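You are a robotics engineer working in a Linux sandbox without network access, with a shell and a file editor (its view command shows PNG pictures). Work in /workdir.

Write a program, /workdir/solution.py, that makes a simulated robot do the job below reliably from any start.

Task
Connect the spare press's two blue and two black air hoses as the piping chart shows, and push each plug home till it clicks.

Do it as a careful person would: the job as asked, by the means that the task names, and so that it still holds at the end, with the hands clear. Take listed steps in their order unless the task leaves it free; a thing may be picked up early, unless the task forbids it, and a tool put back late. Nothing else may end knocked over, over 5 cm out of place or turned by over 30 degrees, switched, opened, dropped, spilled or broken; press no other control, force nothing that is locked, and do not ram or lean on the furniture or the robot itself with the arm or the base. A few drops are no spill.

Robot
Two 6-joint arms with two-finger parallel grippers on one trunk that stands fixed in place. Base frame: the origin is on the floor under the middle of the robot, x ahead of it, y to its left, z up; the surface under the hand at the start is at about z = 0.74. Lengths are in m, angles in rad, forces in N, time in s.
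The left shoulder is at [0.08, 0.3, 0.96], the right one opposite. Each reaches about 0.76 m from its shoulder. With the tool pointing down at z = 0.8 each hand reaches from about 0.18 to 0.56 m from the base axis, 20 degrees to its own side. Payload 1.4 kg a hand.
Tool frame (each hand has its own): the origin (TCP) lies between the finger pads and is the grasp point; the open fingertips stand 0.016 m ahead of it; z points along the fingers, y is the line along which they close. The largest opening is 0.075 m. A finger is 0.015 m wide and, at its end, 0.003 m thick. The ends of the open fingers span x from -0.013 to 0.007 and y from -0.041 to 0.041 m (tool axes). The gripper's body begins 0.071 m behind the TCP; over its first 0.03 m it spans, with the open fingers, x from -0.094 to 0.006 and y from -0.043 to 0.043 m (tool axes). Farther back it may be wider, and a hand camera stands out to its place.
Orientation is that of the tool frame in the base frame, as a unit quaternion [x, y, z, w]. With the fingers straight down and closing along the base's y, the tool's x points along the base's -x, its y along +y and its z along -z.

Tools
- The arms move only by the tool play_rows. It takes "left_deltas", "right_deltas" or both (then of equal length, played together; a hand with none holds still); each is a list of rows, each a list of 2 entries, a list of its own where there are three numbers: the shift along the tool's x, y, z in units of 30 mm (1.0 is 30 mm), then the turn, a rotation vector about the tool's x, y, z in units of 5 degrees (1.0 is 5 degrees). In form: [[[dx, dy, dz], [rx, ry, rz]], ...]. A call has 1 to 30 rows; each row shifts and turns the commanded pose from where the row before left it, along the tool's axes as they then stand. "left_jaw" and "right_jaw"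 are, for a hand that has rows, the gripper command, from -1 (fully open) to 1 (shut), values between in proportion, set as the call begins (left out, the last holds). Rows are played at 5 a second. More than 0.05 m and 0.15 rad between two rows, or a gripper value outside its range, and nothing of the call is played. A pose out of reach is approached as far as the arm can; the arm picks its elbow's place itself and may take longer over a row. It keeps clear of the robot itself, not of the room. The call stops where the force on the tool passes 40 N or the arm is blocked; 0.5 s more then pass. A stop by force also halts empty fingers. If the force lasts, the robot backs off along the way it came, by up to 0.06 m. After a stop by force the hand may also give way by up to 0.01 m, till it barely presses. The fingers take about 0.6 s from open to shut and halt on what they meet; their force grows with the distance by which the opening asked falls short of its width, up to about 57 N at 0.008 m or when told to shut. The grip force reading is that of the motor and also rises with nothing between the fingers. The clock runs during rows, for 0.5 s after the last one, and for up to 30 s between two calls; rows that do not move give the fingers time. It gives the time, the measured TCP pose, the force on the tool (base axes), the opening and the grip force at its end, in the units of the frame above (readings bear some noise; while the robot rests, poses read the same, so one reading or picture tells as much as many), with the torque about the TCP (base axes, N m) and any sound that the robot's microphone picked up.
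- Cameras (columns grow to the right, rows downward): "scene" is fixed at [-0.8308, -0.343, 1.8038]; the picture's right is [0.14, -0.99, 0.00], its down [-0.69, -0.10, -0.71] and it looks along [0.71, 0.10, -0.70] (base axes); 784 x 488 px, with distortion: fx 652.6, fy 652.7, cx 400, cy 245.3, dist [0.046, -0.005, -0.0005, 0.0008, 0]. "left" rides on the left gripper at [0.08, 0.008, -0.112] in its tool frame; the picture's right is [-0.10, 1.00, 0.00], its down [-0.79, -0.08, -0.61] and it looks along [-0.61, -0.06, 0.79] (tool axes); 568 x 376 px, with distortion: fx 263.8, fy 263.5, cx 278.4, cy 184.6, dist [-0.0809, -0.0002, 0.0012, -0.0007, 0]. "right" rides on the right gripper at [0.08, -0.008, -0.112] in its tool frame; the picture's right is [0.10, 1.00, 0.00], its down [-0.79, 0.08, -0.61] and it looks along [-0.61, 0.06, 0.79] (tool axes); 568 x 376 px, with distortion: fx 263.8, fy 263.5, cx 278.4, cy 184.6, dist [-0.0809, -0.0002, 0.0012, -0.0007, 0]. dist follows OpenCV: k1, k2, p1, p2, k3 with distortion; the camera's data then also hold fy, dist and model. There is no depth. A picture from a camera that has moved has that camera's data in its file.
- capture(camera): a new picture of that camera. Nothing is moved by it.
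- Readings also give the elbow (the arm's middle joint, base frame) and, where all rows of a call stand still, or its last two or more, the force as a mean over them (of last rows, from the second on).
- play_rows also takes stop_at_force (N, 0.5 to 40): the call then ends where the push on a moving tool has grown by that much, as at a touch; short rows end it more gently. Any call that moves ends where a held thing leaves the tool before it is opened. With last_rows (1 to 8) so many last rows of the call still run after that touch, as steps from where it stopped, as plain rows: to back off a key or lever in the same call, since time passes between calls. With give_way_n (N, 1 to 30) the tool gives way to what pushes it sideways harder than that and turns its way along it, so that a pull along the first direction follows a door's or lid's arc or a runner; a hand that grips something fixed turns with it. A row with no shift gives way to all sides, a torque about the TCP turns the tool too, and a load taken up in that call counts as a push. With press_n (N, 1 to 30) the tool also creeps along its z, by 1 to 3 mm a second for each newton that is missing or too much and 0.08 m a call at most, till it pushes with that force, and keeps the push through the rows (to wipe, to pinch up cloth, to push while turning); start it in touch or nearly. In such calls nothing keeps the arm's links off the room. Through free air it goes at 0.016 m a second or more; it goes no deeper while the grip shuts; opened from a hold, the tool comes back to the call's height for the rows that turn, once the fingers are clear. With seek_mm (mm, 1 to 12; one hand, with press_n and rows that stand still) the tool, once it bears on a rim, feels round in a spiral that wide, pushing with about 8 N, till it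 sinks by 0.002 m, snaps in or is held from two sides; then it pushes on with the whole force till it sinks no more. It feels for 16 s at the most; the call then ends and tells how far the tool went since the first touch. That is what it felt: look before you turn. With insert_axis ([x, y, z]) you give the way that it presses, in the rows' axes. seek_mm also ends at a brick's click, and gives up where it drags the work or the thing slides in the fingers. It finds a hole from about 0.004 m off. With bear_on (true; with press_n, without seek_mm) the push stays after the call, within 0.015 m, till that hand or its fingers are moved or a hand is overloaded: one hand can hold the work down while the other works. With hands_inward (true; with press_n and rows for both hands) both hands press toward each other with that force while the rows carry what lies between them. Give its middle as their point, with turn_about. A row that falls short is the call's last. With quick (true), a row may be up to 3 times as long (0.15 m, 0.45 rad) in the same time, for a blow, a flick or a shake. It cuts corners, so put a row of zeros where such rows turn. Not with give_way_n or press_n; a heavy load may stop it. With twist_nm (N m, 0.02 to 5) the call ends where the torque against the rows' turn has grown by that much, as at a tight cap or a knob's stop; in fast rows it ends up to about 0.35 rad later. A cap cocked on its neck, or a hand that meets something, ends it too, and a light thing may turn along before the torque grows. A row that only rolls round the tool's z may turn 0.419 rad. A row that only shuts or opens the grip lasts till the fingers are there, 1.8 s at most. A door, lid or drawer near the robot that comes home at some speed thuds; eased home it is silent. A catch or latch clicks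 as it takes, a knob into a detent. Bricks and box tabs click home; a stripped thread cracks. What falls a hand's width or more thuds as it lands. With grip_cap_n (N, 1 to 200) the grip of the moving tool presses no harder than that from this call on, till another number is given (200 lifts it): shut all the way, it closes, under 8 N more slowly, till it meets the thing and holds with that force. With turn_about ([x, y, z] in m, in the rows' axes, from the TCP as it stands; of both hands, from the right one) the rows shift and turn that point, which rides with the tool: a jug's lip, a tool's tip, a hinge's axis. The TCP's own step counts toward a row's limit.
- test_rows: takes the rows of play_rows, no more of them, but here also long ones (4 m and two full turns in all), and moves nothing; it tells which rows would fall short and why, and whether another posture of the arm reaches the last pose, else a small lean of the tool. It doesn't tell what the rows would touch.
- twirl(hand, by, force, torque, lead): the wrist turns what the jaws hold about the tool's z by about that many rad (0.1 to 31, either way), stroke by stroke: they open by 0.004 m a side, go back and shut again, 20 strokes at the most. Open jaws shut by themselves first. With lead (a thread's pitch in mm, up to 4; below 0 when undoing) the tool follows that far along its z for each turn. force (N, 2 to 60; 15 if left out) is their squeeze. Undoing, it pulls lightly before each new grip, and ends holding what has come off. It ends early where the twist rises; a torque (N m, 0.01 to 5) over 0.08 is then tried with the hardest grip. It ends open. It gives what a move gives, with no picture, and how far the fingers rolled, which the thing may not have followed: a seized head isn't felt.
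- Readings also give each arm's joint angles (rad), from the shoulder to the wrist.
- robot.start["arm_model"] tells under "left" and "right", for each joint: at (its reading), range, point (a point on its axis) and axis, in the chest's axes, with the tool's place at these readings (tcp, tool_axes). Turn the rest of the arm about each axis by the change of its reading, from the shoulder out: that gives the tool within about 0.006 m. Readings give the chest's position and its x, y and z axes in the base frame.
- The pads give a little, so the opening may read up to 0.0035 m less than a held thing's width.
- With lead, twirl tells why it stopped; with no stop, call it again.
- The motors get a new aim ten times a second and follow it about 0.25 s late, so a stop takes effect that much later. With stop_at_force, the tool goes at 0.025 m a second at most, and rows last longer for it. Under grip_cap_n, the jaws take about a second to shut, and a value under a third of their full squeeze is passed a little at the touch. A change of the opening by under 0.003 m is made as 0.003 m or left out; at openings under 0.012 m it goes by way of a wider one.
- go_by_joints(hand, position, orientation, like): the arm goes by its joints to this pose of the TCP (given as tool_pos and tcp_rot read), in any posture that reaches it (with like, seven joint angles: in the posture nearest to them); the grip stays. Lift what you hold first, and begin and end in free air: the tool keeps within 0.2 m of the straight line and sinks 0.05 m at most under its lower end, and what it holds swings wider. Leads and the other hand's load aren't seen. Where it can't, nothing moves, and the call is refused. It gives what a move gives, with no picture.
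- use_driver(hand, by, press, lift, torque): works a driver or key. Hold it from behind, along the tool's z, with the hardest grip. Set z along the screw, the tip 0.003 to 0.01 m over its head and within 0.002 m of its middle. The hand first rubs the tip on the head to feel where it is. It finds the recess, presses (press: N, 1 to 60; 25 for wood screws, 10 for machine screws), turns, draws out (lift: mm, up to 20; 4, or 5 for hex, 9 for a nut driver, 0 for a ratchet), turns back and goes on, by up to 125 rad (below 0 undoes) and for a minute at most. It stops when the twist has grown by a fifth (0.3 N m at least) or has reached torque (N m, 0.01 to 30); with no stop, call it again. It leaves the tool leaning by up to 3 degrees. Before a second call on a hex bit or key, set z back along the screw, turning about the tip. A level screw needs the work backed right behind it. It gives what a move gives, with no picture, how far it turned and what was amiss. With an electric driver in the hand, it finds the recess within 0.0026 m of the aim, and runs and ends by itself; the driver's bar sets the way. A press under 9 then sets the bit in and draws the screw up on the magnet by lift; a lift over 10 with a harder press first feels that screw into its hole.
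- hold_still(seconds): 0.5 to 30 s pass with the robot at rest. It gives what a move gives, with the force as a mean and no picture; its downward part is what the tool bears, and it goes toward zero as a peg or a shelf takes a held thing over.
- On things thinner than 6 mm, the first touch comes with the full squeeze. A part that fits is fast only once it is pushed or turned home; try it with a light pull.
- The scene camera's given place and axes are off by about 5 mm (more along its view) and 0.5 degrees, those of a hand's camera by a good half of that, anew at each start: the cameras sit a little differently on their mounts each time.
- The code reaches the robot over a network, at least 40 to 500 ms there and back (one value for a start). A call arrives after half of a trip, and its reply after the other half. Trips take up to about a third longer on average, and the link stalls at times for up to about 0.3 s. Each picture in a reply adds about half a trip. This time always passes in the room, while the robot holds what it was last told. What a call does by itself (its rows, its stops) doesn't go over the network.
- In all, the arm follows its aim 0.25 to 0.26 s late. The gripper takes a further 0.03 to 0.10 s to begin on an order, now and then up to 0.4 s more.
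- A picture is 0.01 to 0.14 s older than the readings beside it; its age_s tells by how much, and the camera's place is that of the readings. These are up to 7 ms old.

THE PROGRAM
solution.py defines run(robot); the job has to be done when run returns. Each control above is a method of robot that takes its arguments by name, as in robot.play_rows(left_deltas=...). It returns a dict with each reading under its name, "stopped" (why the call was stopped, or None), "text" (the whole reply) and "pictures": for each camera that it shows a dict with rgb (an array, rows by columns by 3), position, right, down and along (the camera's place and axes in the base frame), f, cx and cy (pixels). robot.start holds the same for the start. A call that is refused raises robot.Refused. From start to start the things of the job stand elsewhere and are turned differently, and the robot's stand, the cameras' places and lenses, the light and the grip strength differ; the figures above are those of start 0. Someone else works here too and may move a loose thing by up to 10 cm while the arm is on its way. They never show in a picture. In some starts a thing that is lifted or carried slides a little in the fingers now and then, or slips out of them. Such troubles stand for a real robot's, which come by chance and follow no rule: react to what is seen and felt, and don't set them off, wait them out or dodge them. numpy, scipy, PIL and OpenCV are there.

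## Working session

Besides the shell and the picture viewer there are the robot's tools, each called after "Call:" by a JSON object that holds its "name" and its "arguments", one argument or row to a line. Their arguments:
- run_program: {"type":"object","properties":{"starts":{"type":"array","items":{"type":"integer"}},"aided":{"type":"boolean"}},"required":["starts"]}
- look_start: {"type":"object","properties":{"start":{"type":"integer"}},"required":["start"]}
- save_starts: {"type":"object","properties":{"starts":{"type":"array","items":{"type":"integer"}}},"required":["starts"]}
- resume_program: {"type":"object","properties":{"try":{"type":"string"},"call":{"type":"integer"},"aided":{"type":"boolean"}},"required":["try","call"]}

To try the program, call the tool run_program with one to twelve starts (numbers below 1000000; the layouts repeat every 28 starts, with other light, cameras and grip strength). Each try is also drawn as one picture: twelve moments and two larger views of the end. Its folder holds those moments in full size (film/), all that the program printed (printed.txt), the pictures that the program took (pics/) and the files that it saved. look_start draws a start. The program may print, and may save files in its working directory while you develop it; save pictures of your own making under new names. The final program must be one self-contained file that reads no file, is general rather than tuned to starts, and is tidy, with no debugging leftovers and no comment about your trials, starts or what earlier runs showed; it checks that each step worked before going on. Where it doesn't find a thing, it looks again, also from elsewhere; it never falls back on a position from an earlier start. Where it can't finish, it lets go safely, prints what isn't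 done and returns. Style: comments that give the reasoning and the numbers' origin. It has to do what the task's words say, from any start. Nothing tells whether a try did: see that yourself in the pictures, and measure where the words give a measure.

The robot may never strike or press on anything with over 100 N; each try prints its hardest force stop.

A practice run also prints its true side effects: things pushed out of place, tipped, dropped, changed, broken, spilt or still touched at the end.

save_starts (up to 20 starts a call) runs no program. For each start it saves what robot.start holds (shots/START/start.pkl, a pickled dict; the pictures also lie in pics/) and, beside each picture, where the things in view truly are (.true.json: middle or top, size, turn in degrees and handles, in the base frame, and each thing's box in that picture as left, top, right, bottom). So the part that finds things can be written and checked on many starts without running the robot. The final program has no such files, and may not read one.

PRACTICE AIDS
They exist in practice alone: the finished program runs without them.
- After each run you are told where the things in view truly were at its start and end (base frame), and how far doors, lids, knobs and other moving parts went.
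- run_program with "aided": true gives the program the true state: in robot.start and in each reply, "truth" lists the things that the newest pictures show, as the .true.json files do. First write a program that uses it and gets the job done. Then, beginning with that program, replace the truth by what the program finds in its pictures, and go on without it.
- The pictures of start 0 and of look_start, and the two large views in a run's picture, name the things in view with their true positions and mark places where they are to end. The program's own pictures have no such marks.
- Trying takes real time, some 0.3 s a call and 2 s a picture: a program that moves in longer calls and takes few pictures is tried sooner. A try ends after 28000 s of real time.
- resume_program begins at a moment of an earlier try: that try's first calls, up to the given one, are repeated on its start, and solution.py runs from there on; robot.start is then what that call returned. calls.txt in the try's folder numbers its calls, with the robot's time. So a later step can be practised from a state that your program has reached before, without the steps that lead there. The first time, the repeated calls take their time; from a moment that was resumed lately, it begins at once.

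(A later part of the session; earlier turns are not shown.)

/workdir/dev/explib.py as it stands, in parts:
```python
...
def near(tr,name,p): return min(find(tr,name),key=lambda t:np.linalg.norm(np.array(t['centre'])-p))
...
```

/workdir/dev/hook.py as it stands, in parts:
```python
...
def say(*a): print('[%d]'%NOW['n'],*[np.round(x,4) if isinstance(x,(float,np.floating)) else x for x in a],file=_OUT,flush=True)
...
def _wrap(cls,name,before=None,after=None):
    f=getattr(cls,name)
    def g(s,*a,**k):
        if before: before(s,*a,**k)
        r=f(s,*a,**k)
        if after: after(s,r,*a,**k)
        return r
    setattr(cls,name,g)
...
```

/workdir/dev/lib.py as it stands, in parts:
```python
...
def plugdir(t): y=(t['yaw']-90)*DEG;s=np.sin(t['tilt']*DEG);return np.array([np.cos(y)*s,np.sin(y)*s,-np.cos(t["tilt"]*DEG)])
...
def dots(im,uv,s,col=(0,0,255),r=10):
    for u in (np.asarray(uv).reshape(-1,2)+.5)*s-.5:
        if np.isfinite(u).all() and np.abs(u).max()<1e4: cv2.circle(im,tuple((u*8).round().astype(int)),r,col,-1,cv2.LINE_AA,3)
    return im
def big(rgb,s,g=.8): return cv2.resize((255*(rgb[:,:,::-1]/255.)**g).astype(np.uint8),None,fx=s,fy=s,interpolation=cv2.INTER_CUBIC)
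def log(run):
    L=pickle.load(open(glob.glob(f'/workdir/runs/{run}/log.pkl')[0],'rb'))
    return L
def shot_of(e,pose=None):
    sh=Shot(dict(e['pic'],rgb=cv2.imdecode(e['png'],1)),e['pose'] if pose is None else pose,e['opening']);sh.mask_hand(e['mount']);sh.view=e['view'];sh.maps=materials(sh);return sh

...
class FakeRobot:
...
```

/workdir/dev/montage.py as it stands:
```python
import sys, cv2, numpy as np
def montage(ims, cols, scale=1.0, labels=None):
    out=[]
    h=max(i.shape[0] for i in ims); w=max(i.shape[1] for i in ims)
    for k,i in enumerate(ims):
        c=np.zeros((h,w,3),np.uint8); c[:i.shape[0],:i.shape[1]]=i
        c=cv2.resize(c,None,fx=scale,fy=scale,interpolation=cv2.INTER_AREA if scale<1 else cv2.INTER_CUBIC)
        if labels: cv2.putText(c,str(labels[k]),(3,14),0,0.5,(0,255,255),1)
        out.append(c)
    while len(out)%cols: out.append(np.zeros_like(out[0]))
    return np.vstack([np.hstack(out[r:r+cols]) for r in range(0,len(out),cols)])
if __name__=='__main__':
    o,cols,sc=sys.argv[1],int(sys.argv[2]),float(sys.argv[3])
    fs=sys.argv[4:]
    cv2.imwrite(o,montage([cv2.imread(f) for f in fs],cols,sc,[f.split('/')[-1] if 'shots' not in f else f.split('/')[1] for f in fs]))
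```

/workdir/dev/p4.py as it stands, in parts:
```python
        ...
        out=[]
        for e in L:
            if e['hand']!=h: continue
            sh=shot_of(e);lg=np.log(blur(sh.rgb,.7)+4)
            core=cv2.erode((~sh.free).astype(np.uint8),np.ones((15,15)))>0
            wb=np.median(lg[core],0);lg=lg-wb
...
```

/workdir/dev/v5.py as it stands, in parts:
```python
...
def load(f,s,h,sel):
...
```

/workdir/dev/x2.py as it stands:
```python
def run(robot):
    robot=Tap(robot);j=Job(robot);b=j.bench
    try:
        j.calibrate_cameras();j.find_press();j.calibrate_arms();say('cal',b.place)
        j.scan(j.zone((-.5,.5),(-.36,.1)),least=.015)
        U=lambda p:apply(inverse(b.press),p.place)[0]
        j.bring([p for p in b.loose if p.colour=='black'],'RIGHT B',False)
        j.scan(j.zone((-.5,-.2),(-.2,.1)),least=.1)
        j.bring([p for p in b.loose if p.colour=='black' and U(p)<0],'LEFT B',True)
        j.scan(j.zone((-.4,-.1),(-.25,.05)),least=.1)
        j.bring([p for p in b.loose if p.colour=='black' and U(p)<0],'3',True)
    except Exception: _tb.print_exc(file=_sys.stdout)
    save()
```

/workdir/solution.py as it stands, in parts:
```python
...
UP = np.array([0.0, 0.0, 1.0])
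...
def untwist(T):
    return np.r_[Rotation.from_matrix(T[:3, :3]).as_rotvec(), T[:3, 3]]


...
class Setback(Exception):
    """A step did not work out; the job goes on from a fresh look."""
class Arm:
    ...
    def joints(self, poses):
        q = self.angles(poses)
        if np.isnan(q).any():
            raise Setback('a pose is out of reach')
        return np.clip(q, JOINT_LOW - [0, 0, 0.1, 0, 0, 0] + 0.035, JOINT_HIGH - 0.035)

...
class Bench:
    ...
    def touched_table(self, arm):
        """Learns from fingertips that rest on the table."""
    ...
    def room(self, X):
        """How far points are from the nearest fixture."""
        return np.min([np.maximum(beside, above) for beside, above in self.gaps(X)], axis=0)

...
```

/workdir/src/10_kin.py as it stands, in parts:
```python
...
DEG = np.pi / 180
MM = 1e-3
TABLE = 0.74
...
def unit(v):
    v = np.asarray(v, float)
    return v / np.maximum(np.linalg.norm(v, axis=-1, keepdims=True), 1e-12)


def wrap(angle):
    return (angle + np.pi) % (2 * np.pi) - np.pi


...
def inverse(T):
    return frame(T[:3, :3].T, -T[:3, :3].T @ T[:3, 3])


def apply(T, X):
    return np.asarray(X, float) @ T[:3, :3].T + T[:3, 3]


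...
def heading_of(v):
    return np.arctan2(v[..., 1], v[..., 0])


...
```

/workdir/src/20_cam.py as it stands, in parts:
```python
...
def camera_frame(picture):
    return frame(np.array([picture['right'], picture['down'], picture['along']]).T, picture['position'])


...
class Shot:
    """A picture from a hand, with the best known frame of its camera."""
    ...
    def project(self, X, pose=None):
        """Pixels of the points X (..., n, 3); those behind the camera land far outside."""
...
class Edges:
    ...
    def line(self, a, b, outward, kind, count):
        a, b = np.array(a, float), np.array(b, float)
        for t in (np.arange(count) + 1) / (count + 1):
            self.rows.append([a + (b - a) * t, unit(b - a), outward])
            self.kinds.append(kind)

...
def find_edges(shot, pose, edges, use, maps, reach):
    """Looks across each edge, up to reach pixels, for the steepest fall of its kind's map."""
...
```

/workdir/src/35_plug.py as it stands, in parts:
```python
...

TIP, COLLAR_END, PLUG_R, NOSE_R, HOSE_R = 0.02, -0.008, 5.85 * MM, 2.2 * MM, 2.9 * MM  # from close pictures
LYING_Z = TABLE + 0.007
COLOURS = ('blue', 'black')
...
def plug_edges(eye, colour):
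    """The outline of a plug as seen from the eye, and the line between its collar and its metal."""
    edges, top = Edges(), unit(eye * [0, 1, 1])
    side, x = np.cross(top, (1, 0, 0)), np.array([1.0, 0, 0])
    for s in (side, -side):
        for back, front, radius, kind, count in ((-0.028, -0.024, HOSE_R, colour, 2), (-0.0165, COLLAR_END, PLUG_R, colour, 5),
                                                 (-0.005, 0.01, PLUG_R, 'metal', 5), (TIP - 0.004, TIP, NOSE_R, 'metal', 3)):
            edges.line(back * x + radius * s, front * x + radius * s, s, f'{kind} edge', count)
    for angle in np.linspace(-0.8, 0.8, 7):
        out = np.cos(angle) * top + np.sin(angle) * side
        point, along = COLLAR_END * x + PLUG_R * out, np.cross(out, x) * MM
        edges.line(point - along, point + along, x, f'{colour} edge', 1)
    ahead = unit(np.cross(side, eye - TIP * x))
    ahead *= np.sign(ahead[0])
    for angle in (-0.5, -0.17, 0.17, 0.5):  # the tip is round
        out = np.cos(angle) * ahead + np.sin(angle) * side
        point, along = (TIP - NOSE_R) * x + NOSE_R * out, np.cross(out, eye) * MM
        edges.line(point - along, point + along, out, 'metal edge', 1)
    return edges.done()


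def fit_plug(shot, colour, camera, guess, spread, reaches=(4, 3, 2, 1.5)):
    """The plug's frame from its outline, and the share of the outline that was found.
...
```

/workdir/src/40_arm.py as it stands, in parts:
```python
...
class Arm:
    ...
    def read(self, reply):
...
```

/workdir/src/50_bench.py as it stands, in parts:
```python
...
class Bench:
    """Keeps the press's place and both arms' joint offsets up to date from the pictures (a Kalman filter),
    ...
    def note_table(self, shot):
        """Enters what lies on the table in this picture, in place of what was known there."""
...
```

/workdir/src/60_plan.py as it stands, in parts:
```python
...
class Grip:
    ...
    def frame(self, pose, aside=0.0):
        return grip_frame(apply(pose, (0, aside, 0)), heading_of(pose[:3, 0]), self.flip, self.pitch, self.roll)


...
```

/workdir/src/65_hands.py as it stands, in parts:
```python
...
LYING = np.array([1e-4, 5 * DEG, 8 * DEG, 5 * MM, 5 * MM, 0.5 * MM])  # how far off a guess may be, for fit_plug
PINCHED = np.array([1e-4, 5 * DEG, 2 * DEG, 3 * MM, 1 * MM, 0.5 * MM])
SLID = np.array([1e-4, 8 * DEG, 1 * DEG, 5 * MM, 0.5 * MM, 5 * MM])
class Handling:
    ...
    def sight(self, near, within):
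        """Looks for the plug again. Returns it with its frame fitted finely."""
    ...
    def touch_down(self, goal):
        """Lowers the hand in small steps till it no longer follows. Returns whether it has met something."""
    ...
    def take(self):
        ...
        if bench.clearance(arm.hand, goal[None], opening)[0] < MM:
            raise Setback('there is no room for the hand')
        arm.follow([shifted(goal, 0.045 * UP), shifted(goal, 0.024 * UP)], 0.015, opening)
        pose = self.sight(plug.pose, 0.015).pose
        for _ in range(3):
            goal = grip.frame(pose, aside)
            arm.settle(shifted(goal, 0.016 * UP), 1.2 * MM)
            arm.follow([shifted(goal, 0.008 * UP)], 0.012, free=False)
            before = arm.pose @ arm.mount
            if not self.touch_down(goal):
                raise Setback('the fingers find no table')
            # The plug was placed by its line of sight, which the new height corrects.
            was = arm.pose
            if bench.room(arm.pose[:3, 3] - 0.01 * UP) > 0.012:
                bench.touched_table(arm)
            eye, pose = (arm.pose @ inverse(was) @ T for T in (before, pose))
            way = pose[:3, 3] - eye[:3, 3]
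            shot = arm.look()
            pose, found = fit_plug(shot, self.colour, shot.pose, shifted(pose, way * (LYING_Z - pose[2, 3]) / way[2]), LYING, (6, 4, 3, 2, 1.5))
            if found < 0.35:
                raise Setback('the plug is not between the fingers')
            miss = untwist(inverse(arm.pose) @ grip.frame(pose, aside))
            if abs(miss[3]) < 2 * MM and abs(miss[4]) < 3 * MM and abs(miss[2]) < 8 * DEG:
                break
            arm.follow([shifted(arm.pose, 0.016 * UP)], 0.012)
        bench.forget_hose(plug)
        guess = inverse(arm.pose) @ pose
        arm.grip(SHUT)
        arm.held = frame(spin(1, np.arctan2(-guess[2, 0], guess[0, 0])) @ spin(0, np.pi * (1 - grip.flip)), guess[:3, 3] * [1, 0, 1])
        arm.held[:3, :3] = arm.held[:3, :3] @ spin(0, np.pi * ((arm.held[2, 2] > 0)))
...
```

Call:
{"name": "run_program", "arguments": {
  "starts": [2],
  "aided": true
}}

```text
start 2: the program ran to its end; ended at 110 s after 59 calls; force stops 0; side effects: none; picture: runs/020_start2/film.png
truly, at the start (base frame, m): blue air hose middle [0.35, -0.299, 0.748]; blue hose plug middle [0.239, -0.319, 0.747], turned -90.0 degrees; blue hose plug middle [0.24, -0.276, 0.747], turned -92.0 degrees; blue air hose middle [0.419, -0.265, 0.746]; blue hose plug middle [0.34, -0.195, 0.747], turned -136.0 degrees; blue hose plug middle [0.314, -0.23, 0.747], turned -114.0 degrees; black air hose middle [0.276, 0.312, 0.744]; black hose plug middle [0.388, 0.296, 0.747], turned 69.0 degrees; black hose plug middle [0.375, 0.258, 0.747], turned 61.0 degrees; black air hose middle [0.393, 0.362, 0.744]; black hose plug middle [0.506, 0.377, 0.747], turned 85.0 degrees; black hose plug middle [0.503, 0.337, 0.747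], turned 77.0 degrees; spare press middle [0.517, -0.001, 0.787], turned -87.0 degrees; piping chart middle [0.72, -0.017, 0.873], turned -91.0 degrees
truly, at the end (base frame, m): blue air hose middle [0.35, -0.299, 0.748]; blue hose plug middle [0.239, -0.319, 0.747], turned -90.0 degrees; blue hose plug middle [0.24, -0.276, 0.747], turned -92.0 degrees; blue air hose middle [0.419, -0.265, 0.746]; blue hose plug middle [0.34, -0.195, 0.747], turned -136.0 degrees; blue hose plug middle [0.314, -0.23, 0.747], turned -114.0 degrees; black air hose middle [0.276, 0.312, 0.744]; black hose plug middle [0.388, 0.296, 0.747], turned 69.0 degrees; black hose plug middle [0.375, 0.258, 0.747], turned 61.0 degrees; black air hose middle [0.393, 0.362, 0.744]; black hose plug middle [0.506, 0.377, 0.747], turned 85.0 degrees; black hose plug middle [0.503, 0.337, 0.747], turned 77.0 degrees; spare press middle [0.517, -0.001, 0.787], turned -87.0 degrees; piping chart middle [0.72, -0.017, 0.873], turned -91.0 degrees; plate board middle [0.71, 0.363, 0.398], turned -90.0 degrees
Traceback (most recent call last):
  File "solution.py", line 1505, in run
    j.bring([p for p in b.loose if p.colour=='black'],'RIGHT B',False)
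    ~~~~~~~^^^^^^^^^^^^^^^^^^^^^^^^^^^^^^^^^^^^^^^^^^^^^^^^^^^^^^^^^^^
  File "solution.py", line 1426, in bring
    handling.take()
    ~~~~~~~~~~~~~^^
  File "solution.py", line 1460, in g
    r=f(s,*a,**k)
  File "solution.py", line 1217, in take
    raise Setback('the plug is not between the fingers')
<run_path>.Setback: the plug is not between the fingers
```

```bash
cd /workdir; wc -l src/*; cat runs/020_start2/log.txt; cat > dev/last.py <<'E'
# last.py RUN first last [step]: montage of logged pictures
exec(open('dev/lib.py').read())
L=log(sys.argv[1]);idx=eval('list(range(len(L)))[%s]'%sys.argv[2]) if ':' in sys.argv[2] else eval(sys.argv[2])
crop=len(sys.argv)>3 and sys.argv[3]=='c';ims=[]
for i in idx:
    e=L[i];sh=Shot(dict(e['pic'],rgb=cv2.imdecode(e['png'],1)),e['pose'],e['opening']);s=2 if crop else 1;im=big(sh.rgb,s)
    if e.get('held') is not None:
        P=inverse(e['held'])@e['mount'];dots(im,sh.project(plug_edges(P[:3,3],'blue').point,P),s,r=6)
    ims.append(im[160:460,420:700] if crop else im)
cv2.imwrite('/tmp/a.png',montage(ims,4 if crop else 3,1 if crop else .66,['%d [%d]'%(i,L[i]['n']) for i in idx]))
E
python3 dev/last.py 020_start2 -3:
```

```text
  161 src/10_kin.py
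  171 src/20_cam.py
  134 src/30_press.py
  143 src/35_plug.py
  157 src/40_arm.py
  246 src/50_bench.py
  136 src/60_plan.py
  184 src/65_hands.py
   98 src/70_job.py
 1430 total
[23] cal [ 0.5165 -0.0013 -1.5285]
[44] scan u(263,-287,169)0.4 u(306,-289,-178)0.3 u(218,-212,154)0.0 u(186,-183,128)0.1 a(-340,1,-11)0.0 a(-265,-129,-28)0.0 a(-380,6,-6)0.0 a(-303,-114,-21)0.0
[44] take black (-340,1,-11) left flip 0 pitch 12 roll 0 crowd 0.00
[58]   touch True [ 5.5  2.  -1.2]
```

View /tmp/a.png

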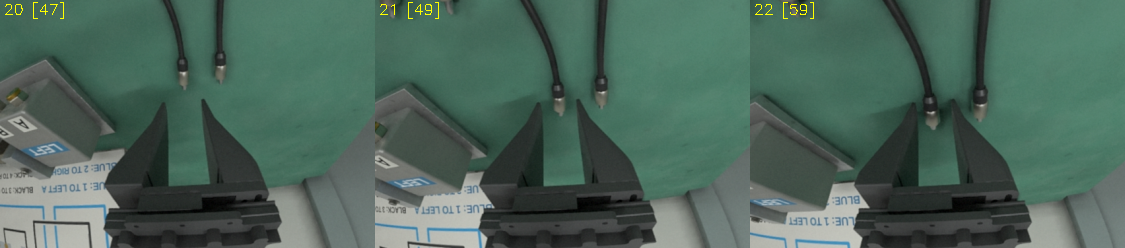

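```bash
cd /workdir; cat > dev/p12.py <<'E'
exec(open('dev/lib.py').read())
L=log('020_start2');ims=[]
for e in L[-3:]:
    sh=shot_of(e);b=Bench(FakeRobot(2));b.place=e['place'];b.note_table(sh)
    p=min(b.loose,key=lambda p:np.linalg.norm(p.place-[.503,.337,.747]))
    G,f=fit_plug(sh,'black',sh.pose,p.pose,LYING)
    print(e['tool'][:3,3],p.place,G[:3,3],heading_of(G[:3,0])/DEG,f,(e['error']/np.repeat([DEG,MM],[6,3])).round(1))
    im=big(sh.rgb,3);P=inverse(G)@sh.pose;dots(im,sh.project(plug_edges(P[:3,3],'blue').point,P),3,r=6);ims.append(im[200:650,700:1000])
cv2.imwrite('/tmp/a.png',montage(ims,3))
E
python3 dev/p12.py; sed -n 45,60p runs/020_start2/calls.txt | cut -c1-250
```

```text
[0.4934 0.3389 0.8162] [0.5035 0.3371 0.747 ] [0.5018 0.3374 0.7473] -10.117472396722889 0.9024390243902439 [-0.1 -1.8 -0.6 -1.5  1.3  0.7  0.7 -4.4 -1.5]
[0.4903 0.339  0.7795] [0.5037 0.3359 0.747 ] [0.5026 0.3369 0.7473] -10.327338520858708 0.926829268292683 [-0.1 -1.9 -0.6 -1.5  1.1  0.6  0.6 -4.3 -1.4]
[0.5001 0.3401 0.7567] [0.5071 0.3378 0.747 ] [0.5059 0.3371 0.7473] -10.460651736342378 0.7073170731707317 [-0.1 -2.2 -0.  -2.1  1.2  0.6  0.6 -4.3 -1.2]
45 94.6 s play_rows
46 96.2 s play_rows
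47 96.5 s capture
48 98.4 s play_rows
49 98.8 s capture
50 100.3 s play_rows
51 101.5 s play_rows
52 102.5 s play_rows
53 103.6 s play_rows
54 105.0 s play_rows
55 106.0 s play_rows
56 107.1 s play_rows
57 108.1 s play_rows
58 109.1 s play_rows
59 109.4 s capture
```

View /tmp/a.png

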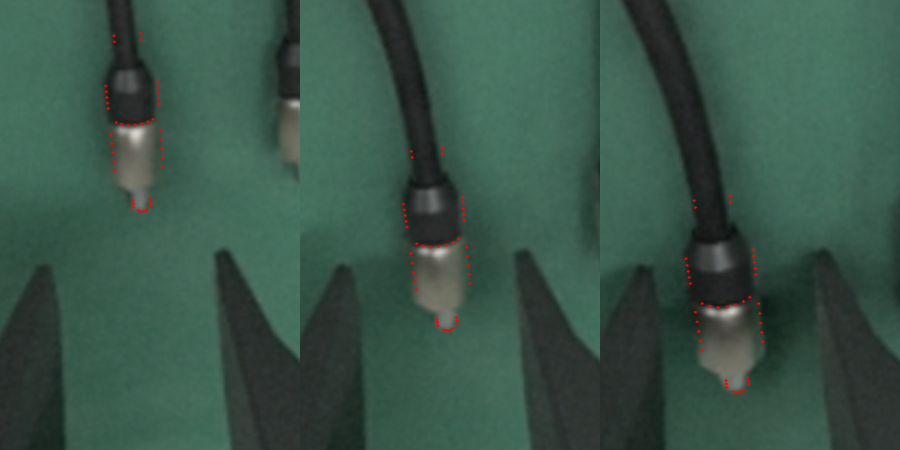

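```bash
cd /workdir; python3 - <<'E'
s=open('src/65_hands.py').read()
a=s.index("            before = arm.pose @ arm.mount\n");b=s.index("            miss = untwist(")
s=s[:a]+'''            if not self.touch_down(goal):
                raise Setback('the fingers find no table')
            if bench.room(arm.pose[:3, 3] - 0.01 * UP) > 0.012:
                bench.touched_table(arm)
            pose = self.sight(pose, 0.015).pose
'''+s[b:]
open('src/65_hands.py','w').write(s)
E
cat >> dev/hook.py <<'E'
VERB=False
def _b(s,r,poses,*a,**k):
    if VERB: say('    follow',((s.pose[:3,3]-poses[-1][:3,3])*1e3).round(1),'dq',((s.q-s.joints(poses)[-1])*1e3).round(),'turn',((s.joints(poses)[-1]-s._q)*1e3).round(),'lag',(s.lag*1e3).round().ravel().astype(int))
def _a(s,*a,**k): s._q=s.q
_wrap(Arm,'follow',_a,_b)
E
cat src/*.py dev/hook.py dev/x2.py > solution.py; sed -i 's/^VERB=False/VERB=True/' solution.py
```

```text
(no output)
```

Call:
{"name": "run_program", "arguments": {
  "starts": [2],
  "aided": true
}}

```text
start 2: the program ran to its end; ended at 251 s after 165 calls; force stops 0; side effects: air hose black1 a is still touched; picture: runs/021_start2/film.png
truly, at the start (base frame, m): blue air hose middle [0.35, -0.299, 0.748]; blue hose plug middle [0.239, -0.319, 0.747], turned -90.0 degrees; blue hose plug middle [0.24, -0.276, 0.747], turned -92.0 degrees; blue air hose middle [0.419, -0.265, 0.746]; blue hose plug middle [0.34, -0.195, 0.747], turned -136.0 degrees; blue hose plug middle [0.314, -0.23, 0.747], turned -114.0 degrees; black air hose middle [0.276, 0.312, 0.744]; black hose plug middle [0.388, 0.296, 0.747], turned 69.0 degrees; black hose plug middle [0.375, 0.258, 0.747], turned 61.0 degrees; black air hose middle [0.393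, 0.362, 0.744]; black hose plug middle [0.506, 0.377, 0.747], turned 85.0 degrees; black hose plug middle [0.503, 0.337, 0.747], turned 77.0 degrees; spare press middle [0.517, -0.001, 0.787], turned -87.0 degrees; piping chart middle [0.72, -0.017, 0.873], turned -91.0 degrees
truly, at the end (base frame, m): blue air hose middle [0.35, -0.299, 0.748]; blue hose plug middle [0.239, -0.319, 0.747], turned -90.0 degrees; blue hose plug middle [0.24, -0.276, 0.747], turned -92.0 degrees; blue air hose middle [0.419, -0.265, 0.746]; blue hose plug middle [0.34, -0.195, 0.747], turned -136.0 degrees; black air hose middle [0.34, 0.056, 0.793]; black hose plug middle [0.424, -0.018, 0.836], turned 88.0 degrees; black hose plug middle [0.441, 0.136, 0.786], turned 93.0 degrees; black air hose middle [0.288, -0.007, 0.745]; black hose plug middle [0.342, 0.117, 0.747], turned 157.0 degrees; spare press middle [0.518, -0.001, 0.787], turned -87.0 degrees; piping chart middle [0.72, -0.017, 0.873], turned -91.0 degrees
Traceback (most recent call last):
  File "solution.py", line 1506, in run
    j.bring([p for p in b.loose if p.colour=='black' and U(p)<0],'3',True)
    ~~~~~~~^^^^^^^^^^^^^^^^^^^^^^^^^^^^^^^^^^^^^^^^^^^^^^^^^^^^^^^^^^^^^^^
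  File "solution.py", line 1420, in bring
    handling.seat(port)
    ~~~~~~~~~~~~~^^^^^^
  File "solution.py", line 1452, in g
    r=f(s,*a,**k)
  File "solution.py", line 1297, in seat
    above = self.depth(port)[1] @ inverse(bench.press) @ goal
            ~~~~~~~~~~^^^^^^
  File "solution.py", line 1452, in g
    r=f(s,*a,**k)
  File "solution.py", line 1273, in depth
    arm, shot = self.arm, self.look()
                          ~~~~~~~~~^^
  File "solution.py", line 1452, in g
    r=f(s,*a,**k)
  File "solution.py", line 1245, in look
    raise Setback('the plug has turned in the fingers')
<run_path>.Setback: the plug has turned in the fingers
```

```bash
cd /workdir; grep -v follow runs/021_start2/log.txt; echo; grep -A14 -m1 '^\[44\] take' runs/021_start2/log.txt | cut -c1-190
```

```text
[23] cal [ 0.5172 -0.0008 -1.5239]
[41] scan u(220,-212,158)0.0 u(304,-291,177)0.1 u(261,-289,177)0.1 u(187,-184,132)0.1 a(-306,-112,-21)0.0 a(-343,2,-13)0.0 a(-383,6,-8)0.0 a(-269,-128,-28)0.1 a(-299,-352,82)0.6
[41] take black (-343,2,-13) left flip 0 pitch 12 roll 0 crowd 0.00
[55]   touch True [ 1.6 -1.2 -1.3]
[58]  held [-6.8 -0.  10.8] tilt 4.3 true (5, 0.748) w 0.0123 bias [  4.8 -12.8 -11.1] faces [ 15. -15.] crowd 0.00
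[58] lay (-120,-159,59) ()
[67]   touch True [-0.6 -0.3  1.4]
[67]   release, last F None
[75] scan u(219,-212,158)0.0 u(304,-291,177)0.1 u(261,-289,177)0.1 u(187,-184,132)0.1 a(-299,-352,82)0.6 a(-259,-129,-28)0.0 a(-124,-163,68)0.0 a(-299,-118,-23)0.2
[75] take black (-259,-129,-28) left flip 0 pitch 12 roll 0 crowd 0.00
[88]   touch True [ 0.4 -0.1  0.8]
[96]   touch True [ 0.  -0.6  0.4]
[99]  held [-4.2 -0.1 10.8] tilt 5.0 true (5, 0.747) w 0.0123 bias [  5.  -12.7 -10.9] faces [ 15. -15.] crowd 0.00
[99] seat LEFT B
[104]   tip [ -3.5 -12.9  52. ] [-1. -0.]   true [ -3.7 -13.9  52.2] dir [1. 1.] press [517.  -1.]
[106]   tip [ 1.5 -8.9 24.8] [0. 1.]   true [ 0.9 -9.1 25.6] dir [2. 2.] press [517.  -1.]
[108]   tip [ -0.2 -12.9  -1.2] [-0. -0.]   true [ -0.3 -13.1  -0.8] dir [2. 1.] press [517.  -1.]
[112]   tip [ 1.4 -7.1 -1.7] [0. 0.]   true [ 1.  -7.1 -0.8] dir [2. 1.] press [517.  -1.]
[116]   tip [ 0.3 -1.9  0.2] [-0.  0.]   true [ 0.2 -2.1  1.2] dir [2. 1.] press [517.  -1.]
[119]   tip [-0.2  1.6  0.4] [-0.  1.]   true [-0.6  2.   1.2] dir [2. 1.] press [517.  -1.]
[122]   tip [-0.2  5.3  0.3] [0. 0.]   true [-0.4  6.   1.2] dir [2. 1.] press [517.  -1.]
[126]    > ['heard: snap']
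[127]   tip [-0.1 10.3  0.3] [0. 1.]   true [-0.1 10.   1.2] dir [2. 1.] press [518.  -1.]
[127]   release, last F 18.8002
[135] scan u(219,-212,158)0.0 u(303,-292,177)0.1 u(260,-289,177)0.1 u(186,-185,132)0.1 a(-299,-352,82)0.6 a(-124,-166,66)0.7 a(-266,-134,42)0.0
[135] take black (-266,-134,42) left flip 0 pitch 12 roll 0 crowd 0.00
[149]   touch True [-0.6 -0.1  0.7]
[157]   touch True [-0.2 -0.3  0.3]
[160]  held [-5.2  0.2 10.9] tilt -3.6 true (0, 0.747) w 0.0123 bias [  5.8 -12.8  -9.7] faces [ 15. -15.] crowd 0.00
[160] seat 3
```

View /workdir/runs/021_start2/film.png

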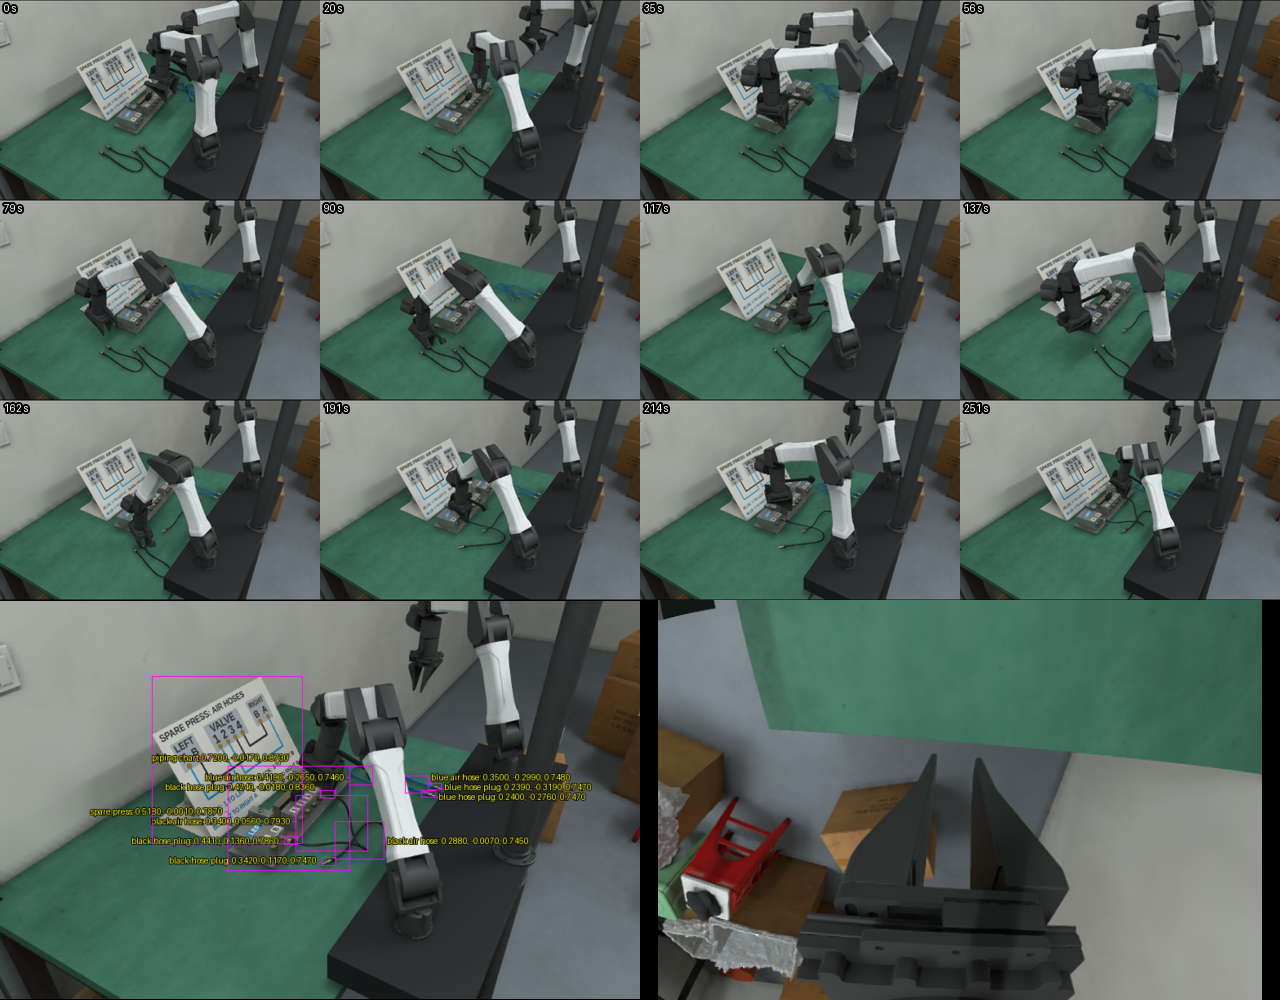

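```bash
cd /workdir; python3 dev/last.py 021_start2 "[-14,-13,-9,-8,-4,-3,-2,-1]" c; cat > dev/p12.py <<'E'
exec(open('dev/lib.py').read())
L=log('021_start2')
for e in L[-3:]:
    sh=shot_of(e);H=e['held']
    print(H, e['mount'][:3,:3]@e['mount'][:3,:3].T)
    for sp in (PINCHED,SLID):
        G,f=fit_plug(sh,'black',e['mount'],H,sp);print(f,untwist(inverse(H)@G)*np.repeat([1/DEG,1e3],3))
E
python3 dev/p12.py
```

```text
[[-0.9696  0.     -0.2446 -0.0049]
 [ 0.      1.      0.     -0.    ]
 [ 0.2446  0.     -0.9696  0.0112]
 [ 0.      0.      0.      1.    ]] [[ 1.     -0.0001  0.0001]
 [-0.0001  1.0001  0.0001]
 [ 0.0001  0.0001  0.9999]]
0.75 [ 0.0002  1.4637 -0.1144  0.2315  0.1581  0.3935]
0.75 [ 0.0001  1.5581 -0.1492 -0.3585  0.236   0.8926]
[[-0.9632 -0.003  -0.2702 -0.0052]
 [-0.0006  1.0014 -0.0011  0.0002]
 [ 0.2681  0.0019 -0.9621  0.0109]
 [ 0.      0.      0.      1.    ]] [[ 1.     -0.0001  0.0001]
 [-0.0001  1.0001  0.0001]
 [ 0.0001  0.0001  0.9999]]
0.05 [-0.0261 -1.5801  0.7154 -7.5218 12.7126  9.4519]
0.0 [ 0.0004  0.0994  0.0256 -6.3425 12.9843  9.8979]
[[-0.9632 -0.003  -0.2702 -0.0052]
 [-0.0006  1.0014 -0.0011  0.0002]
 [ 0.2681  0.0019 -0.9621  0.0109]
 [ 0.      0.      0.      1.    ]] [[ 1.     -0.0001  0.0001]
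 [-0.0001  1.0001  0.0001]
 [ 0.0001  0.0001  0.9999]]
0.05 [ 0.0015 -0.1878  0.2095 -5.0061 13.4535  9.7575]
0.0 [ 0.0006  0.7901  0.1835 -6.244  12.9648 10.9326]
```

View /tmp/a.png

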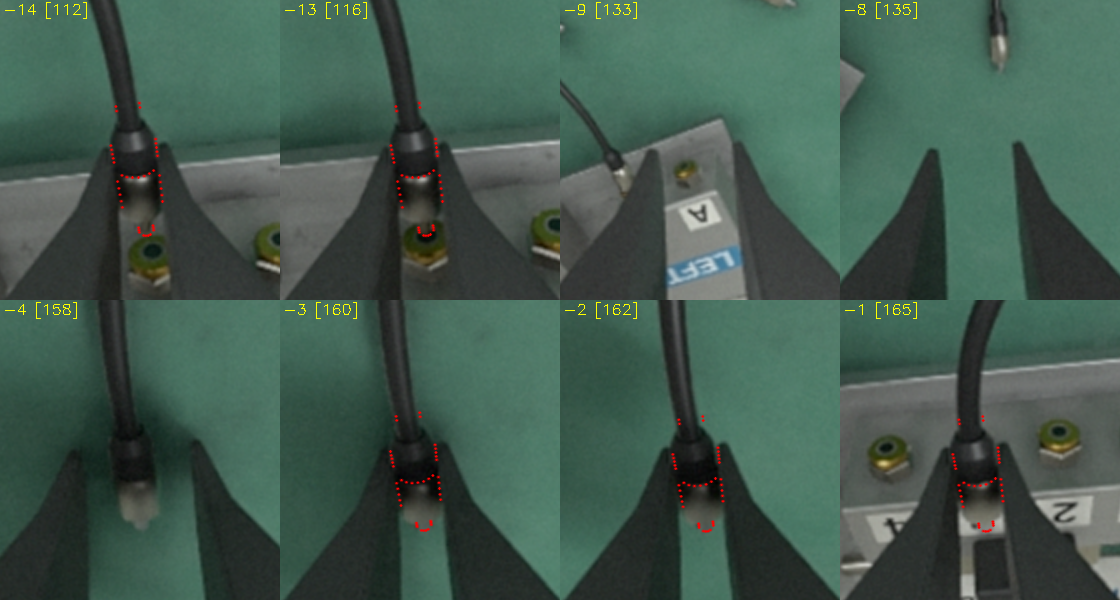

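```bash
cd /workdir; python3 - <<'E'
s=open('src/20_cam.py').read()
s=s.replace("    return frame(np.array([picture['right'], picture['down'], picture['along']]).T, picture['position'])","    axes = np.array([picture['right'], picture['down'], picture['along']]).T\n    return frame(Rotation.from_matrix(axes).as_matrix(), picture['position'])")
open('src/20_cam.py','w').write(s)
s=open('src/35_plug.py').read()
s=s.replace('''    for angle in np.linspace(-0.8, 0.8, 7):''','''        (back, thin), (front, thick) = CONE
        turn = np.clip((thick - thin) / (front - back) * (eye[0] - front) / (eye @ top), -0.8, 0.8)
        out = turn * top + np.sqrt(1 - turn ** 2) * s
        edges.line(back * x + thin * out, front * x + thick * out, s, f'{colour} edge', 4)
    for angle in np.linspace(-0.8, 0.8, 7):''')
s=s.replace("(-0.0165, COLLAR_END,","(CONE[1][0], COLLAR_END,")
s=s.replace("LYING_Z = TABLE","CONE = (-0.022, 3.9 * MM), (-0.0165, PLUG_R)  # between the hose and the collar\nLYING_Z = TABLE")
open('src/35_plug.py','w').write(s)
s=open('dev/lib.py').read()
s=s.replace("    return L\n","    for e in L:\n        for k in ('pose','mount'): e[k][:3,:3]=Rotation.from_matrix(e[k][:3,:3]).as_matrix()\n    return L\n")
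open('dev/lib.py','w').write(s)
E
cat > dev/p8.py <<'E'
exec(open('dev/lib.py').read())
D=pickle.load(open('/tmp/near.pkl','rb'));D.sort(key=lambda d:d[5]);LL={};ims=[];out=[];res=[];av={}
for run,i,col,F,t,dist in D:
    e=LL.setdefault(run,log(run))[i] if run not in LL else LL[run][i]
    sh=shot_of(e)
    G,h=fit_plug(sh,col,sh.pose,F,LYING)
    eye=apply(inverse(G),sh.pose[:3,3]);slant=np.arcsin(unit(eye)[0])/DEG
    if slant>0: continue
    out.append((slant,np.arcsin(G[2,0])/DEG-(t['tilt']-90),wrap(heading_of(G[:3,0])-heading_of(plugdir(t)))/DEG,h,(G[2,3]-LYING_Z)*1e3,col=='blue',run[2]=='9'))
    E=plug_edges(eye,col);P=inverse(G)@sh.pose
    f,n,st=find_edges(sh,P,E,np.ones(len(E.point),bool),sh.maps,2.5)
    res.append(np.c_[((f-sh.project(E.point,P))*n).sum(1)*dist/.264,st])
o=np.array(out);res=np.array(res)
for b in (0,1):
    k=o[:,5]==b;print('blue' if b else 'black',k.sum(),np.median(o[k],0).round(2),np.percentile(abs(o[k,1]),[50,80,95]).round(1))
    r=np.median(res[k],0);r=np.vstack([(r[:19]+r[19:38])/2,r[38:]]);print(r[:,0].round(1));print(r[:,1].round(2))
E
python3 dev/p8.py
```

```text
black 51 [-32.    -1.34   1.96   0.82  -0.19   0.     0.  ] [1.4 3.1 4.3]
[-0.1 -0.1 -0.1 -0.2 -0.2 -0.3 -0.3 -0.1 -0.1 -0.1 -0.1 -0.1  0.1 -0.  -0.2 -0.6 -0.5 -0.4 -0.3  0.1 -0.2 -0.4 -0.4 -0.3 -0.   0.2 -0.  -0.  -0.  -0.1]
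[0.11 0.11 0.1  0.1  0.1  0.1  0.1  0.13 0.12 0.12 0.12 0.12 0.14 0.14 0.12 0.11 0.11 0.1  0.1  0.12 0.2  0.24 0.23 0.22 0.2  0.16 0.14 0.14 0.14 0.14]
blue 27 [-33.88  -1.55   1.11   0.91  -0.07   1.     0.  ] [1.5 3.6 5.4]
[ 0.1  0.1  0.1  0.1  0.1  0.1  0.1 -0.1 -0.1 -0.2 -0.3 -0.3  0.  -0.1 -0.3 -0.5 -0.2 -0.   0.  -0.  -0.1 -0.1 -0.  -0.   0.   0.  -0.   0.1  0.1 -0.1]
[0.17 0.17 0.16 0.17 0.17 0.18 0.18 0.11 0.11 0.11 0.11 0.11 0.12 0.13 0.12 0.14 0.13 0.14 0.14 0.2  0.22 0.22 0.23 0.24 0.23 0.22 0.11 0.11 0.11 0.11]
```

```bash
cd /workdir; sed -i 's/CONE = (-0.022, 3.9 \* MM)/CONE = (-0.022, 3.3 * MM)/; s/NOSE_R, HOSE_R = 0.02, -0.008,/NOSE_R, HOSE_R = 0.02, -0.0077,/' src/35_plug.py
cat > dev/p12.py <<'E'
exec(open('dev/lib.py').read())
L=log('021_start2');H=None
for i,e in enumerate(L):
    if e['held'] is None: H=None;continue
    sh=shot_of(e)
    if H is None:
        H,f=fit_plug(sh,'black',e['mount'],e['held'],PINCHED);G,g=fit_plug(sh,'black',e['mount'],H,SLID)
        print('new',f,(H[:3,3]*1e3).round(1),np.arcsin((e['tool']@H)[2,0])/DEG,g,(untwist(inverse(H)@G)*np.repeat([1/DEG,1e3],3)).round(1))
    P=inverse(H)@e['mount'];E=plug_edges(P[:3,3],'black')
    f,n,st=find_edges(sh,P,E,np.ones(len(E.point),bool),sh.maps,3);o=((f-sh.project(E.point,P))*n).sum(1)
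    G,g=fit_plug(sh,'black',e['mount'],H,SLID)
    print(i,'cone %.2f hose %.2f ring %.2f'%(np.r_[o[15:19],o[34:38]].mean(),np.r_[o[:2],o[19:21]].mean(),np.median(o[38:45])),g,(untwist(inverse(H)@G)*np.repeat([1/DEG,1e3],3)).round(1)[[1,3,5]], ((apply(G,(TIP,0,0))-apply(H,(TIP,0,0)))@H[:3,:3]*1e3).round(1))
E
python3 dev/p12.py
```

```text
new 0.8076923076923077 [-7.3 -0.1 11.4] 4.627204513763073 0.9615384615384616 [ 0.  -1.   0.1  2.3 -0.1 -2.3]
22 cone -0.61 hose -0.47 ring -0.22 0.9615384615384616 [-1.   2.3 -2.3] [ 2.3 -0.1 -2. ]
23 cone 0.04 hose -0.31 ring -0.90 0.8461538461538461 [-3.4  1.6 -1.7] [ 1.6  0.  -0.5]
new 0.7777777777777778 [-4.7 -0.1 11.4] 5.272419607901866 0.8888888888888888 [ 0.  -0.9  0.2  1.4 -0.1 -1.7]
30 cone -0.35 hose -0.34 ring -0.16 0.8888888888888888 [-0.9  1.4 -1.7] [ 1.4 -0.  -1.3]
31 cone -0.33 hose -0.20 ring -0.16 0.9629629629629629 [-1.5  1.4 -1.5] [ 1.4 -0.1 -1. ]
32 cone -0.38 hose -0.52 ring -0.03 0.6296296296296297 [-1.2  1.7 -1.7] [ 1.6  0.1 -1.3]
33 cone -0.38 hose -0.48 ring -0.20 0.6296296296296297 [-2.8  2.1 -1.9] [ 2.   0.1 -0.9]
34 cone -0.18 hose -0.20 ring -0.09 0.6296296296296297 [-0.7  1.1 -1.3] [ 1.1  0.2 -1. ]
35 cone -0.22 hose -0.19 ring -0.31 0.7777777777777778 [-2.   1.6 -1.6] [ 1.6  0.4 -0.9]
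36 cone -0.21 hose -0.23 ring -0.12 0.8888888888888888 [-2.1  1.7 -1.7] [ 1.7  0.1 -1. ]
37 cone -0.38 hose -0.19 ring -0.26 1.0 [-0.4  1.9 -2.3] [ 1.9  0.  -2.2]
38 cone -0.31 hose -0.24 ring -0.10 0.6666666666666666 [-2.1  1.4 -1.2] [ 1.4 -0.3 -0.4]
39 cone -0.52 hose -0.40 ring -0.09 0.7777777777777778 [-4.8  2.4 -1.7] [2.3 0.  0. ]
new 0.7692307692307693 [-5.6  0.  11.4] -3.3015487982541476 0.7692307692307693 [ 0.  -0.6  0.   0.9 -0.1 -0.7]
46 cone -0.69 hose -1.02 ring -0.21 0.7692307692307693 [-0.6  0.9 -0.7] [ 0.9 -0.1 -0.6]
47 cone 0.19 hose -0.31 ring -0.17 0.9230769230769231 [-1.   0.4 -0.3] [0.4 0.2 0.1]
48 cone 0.19 hose -0.30 ring -0.71 0.5769230769230769 [-0.8  1.6 -1.7] [ 1.6 -0.4 -1.4]
```

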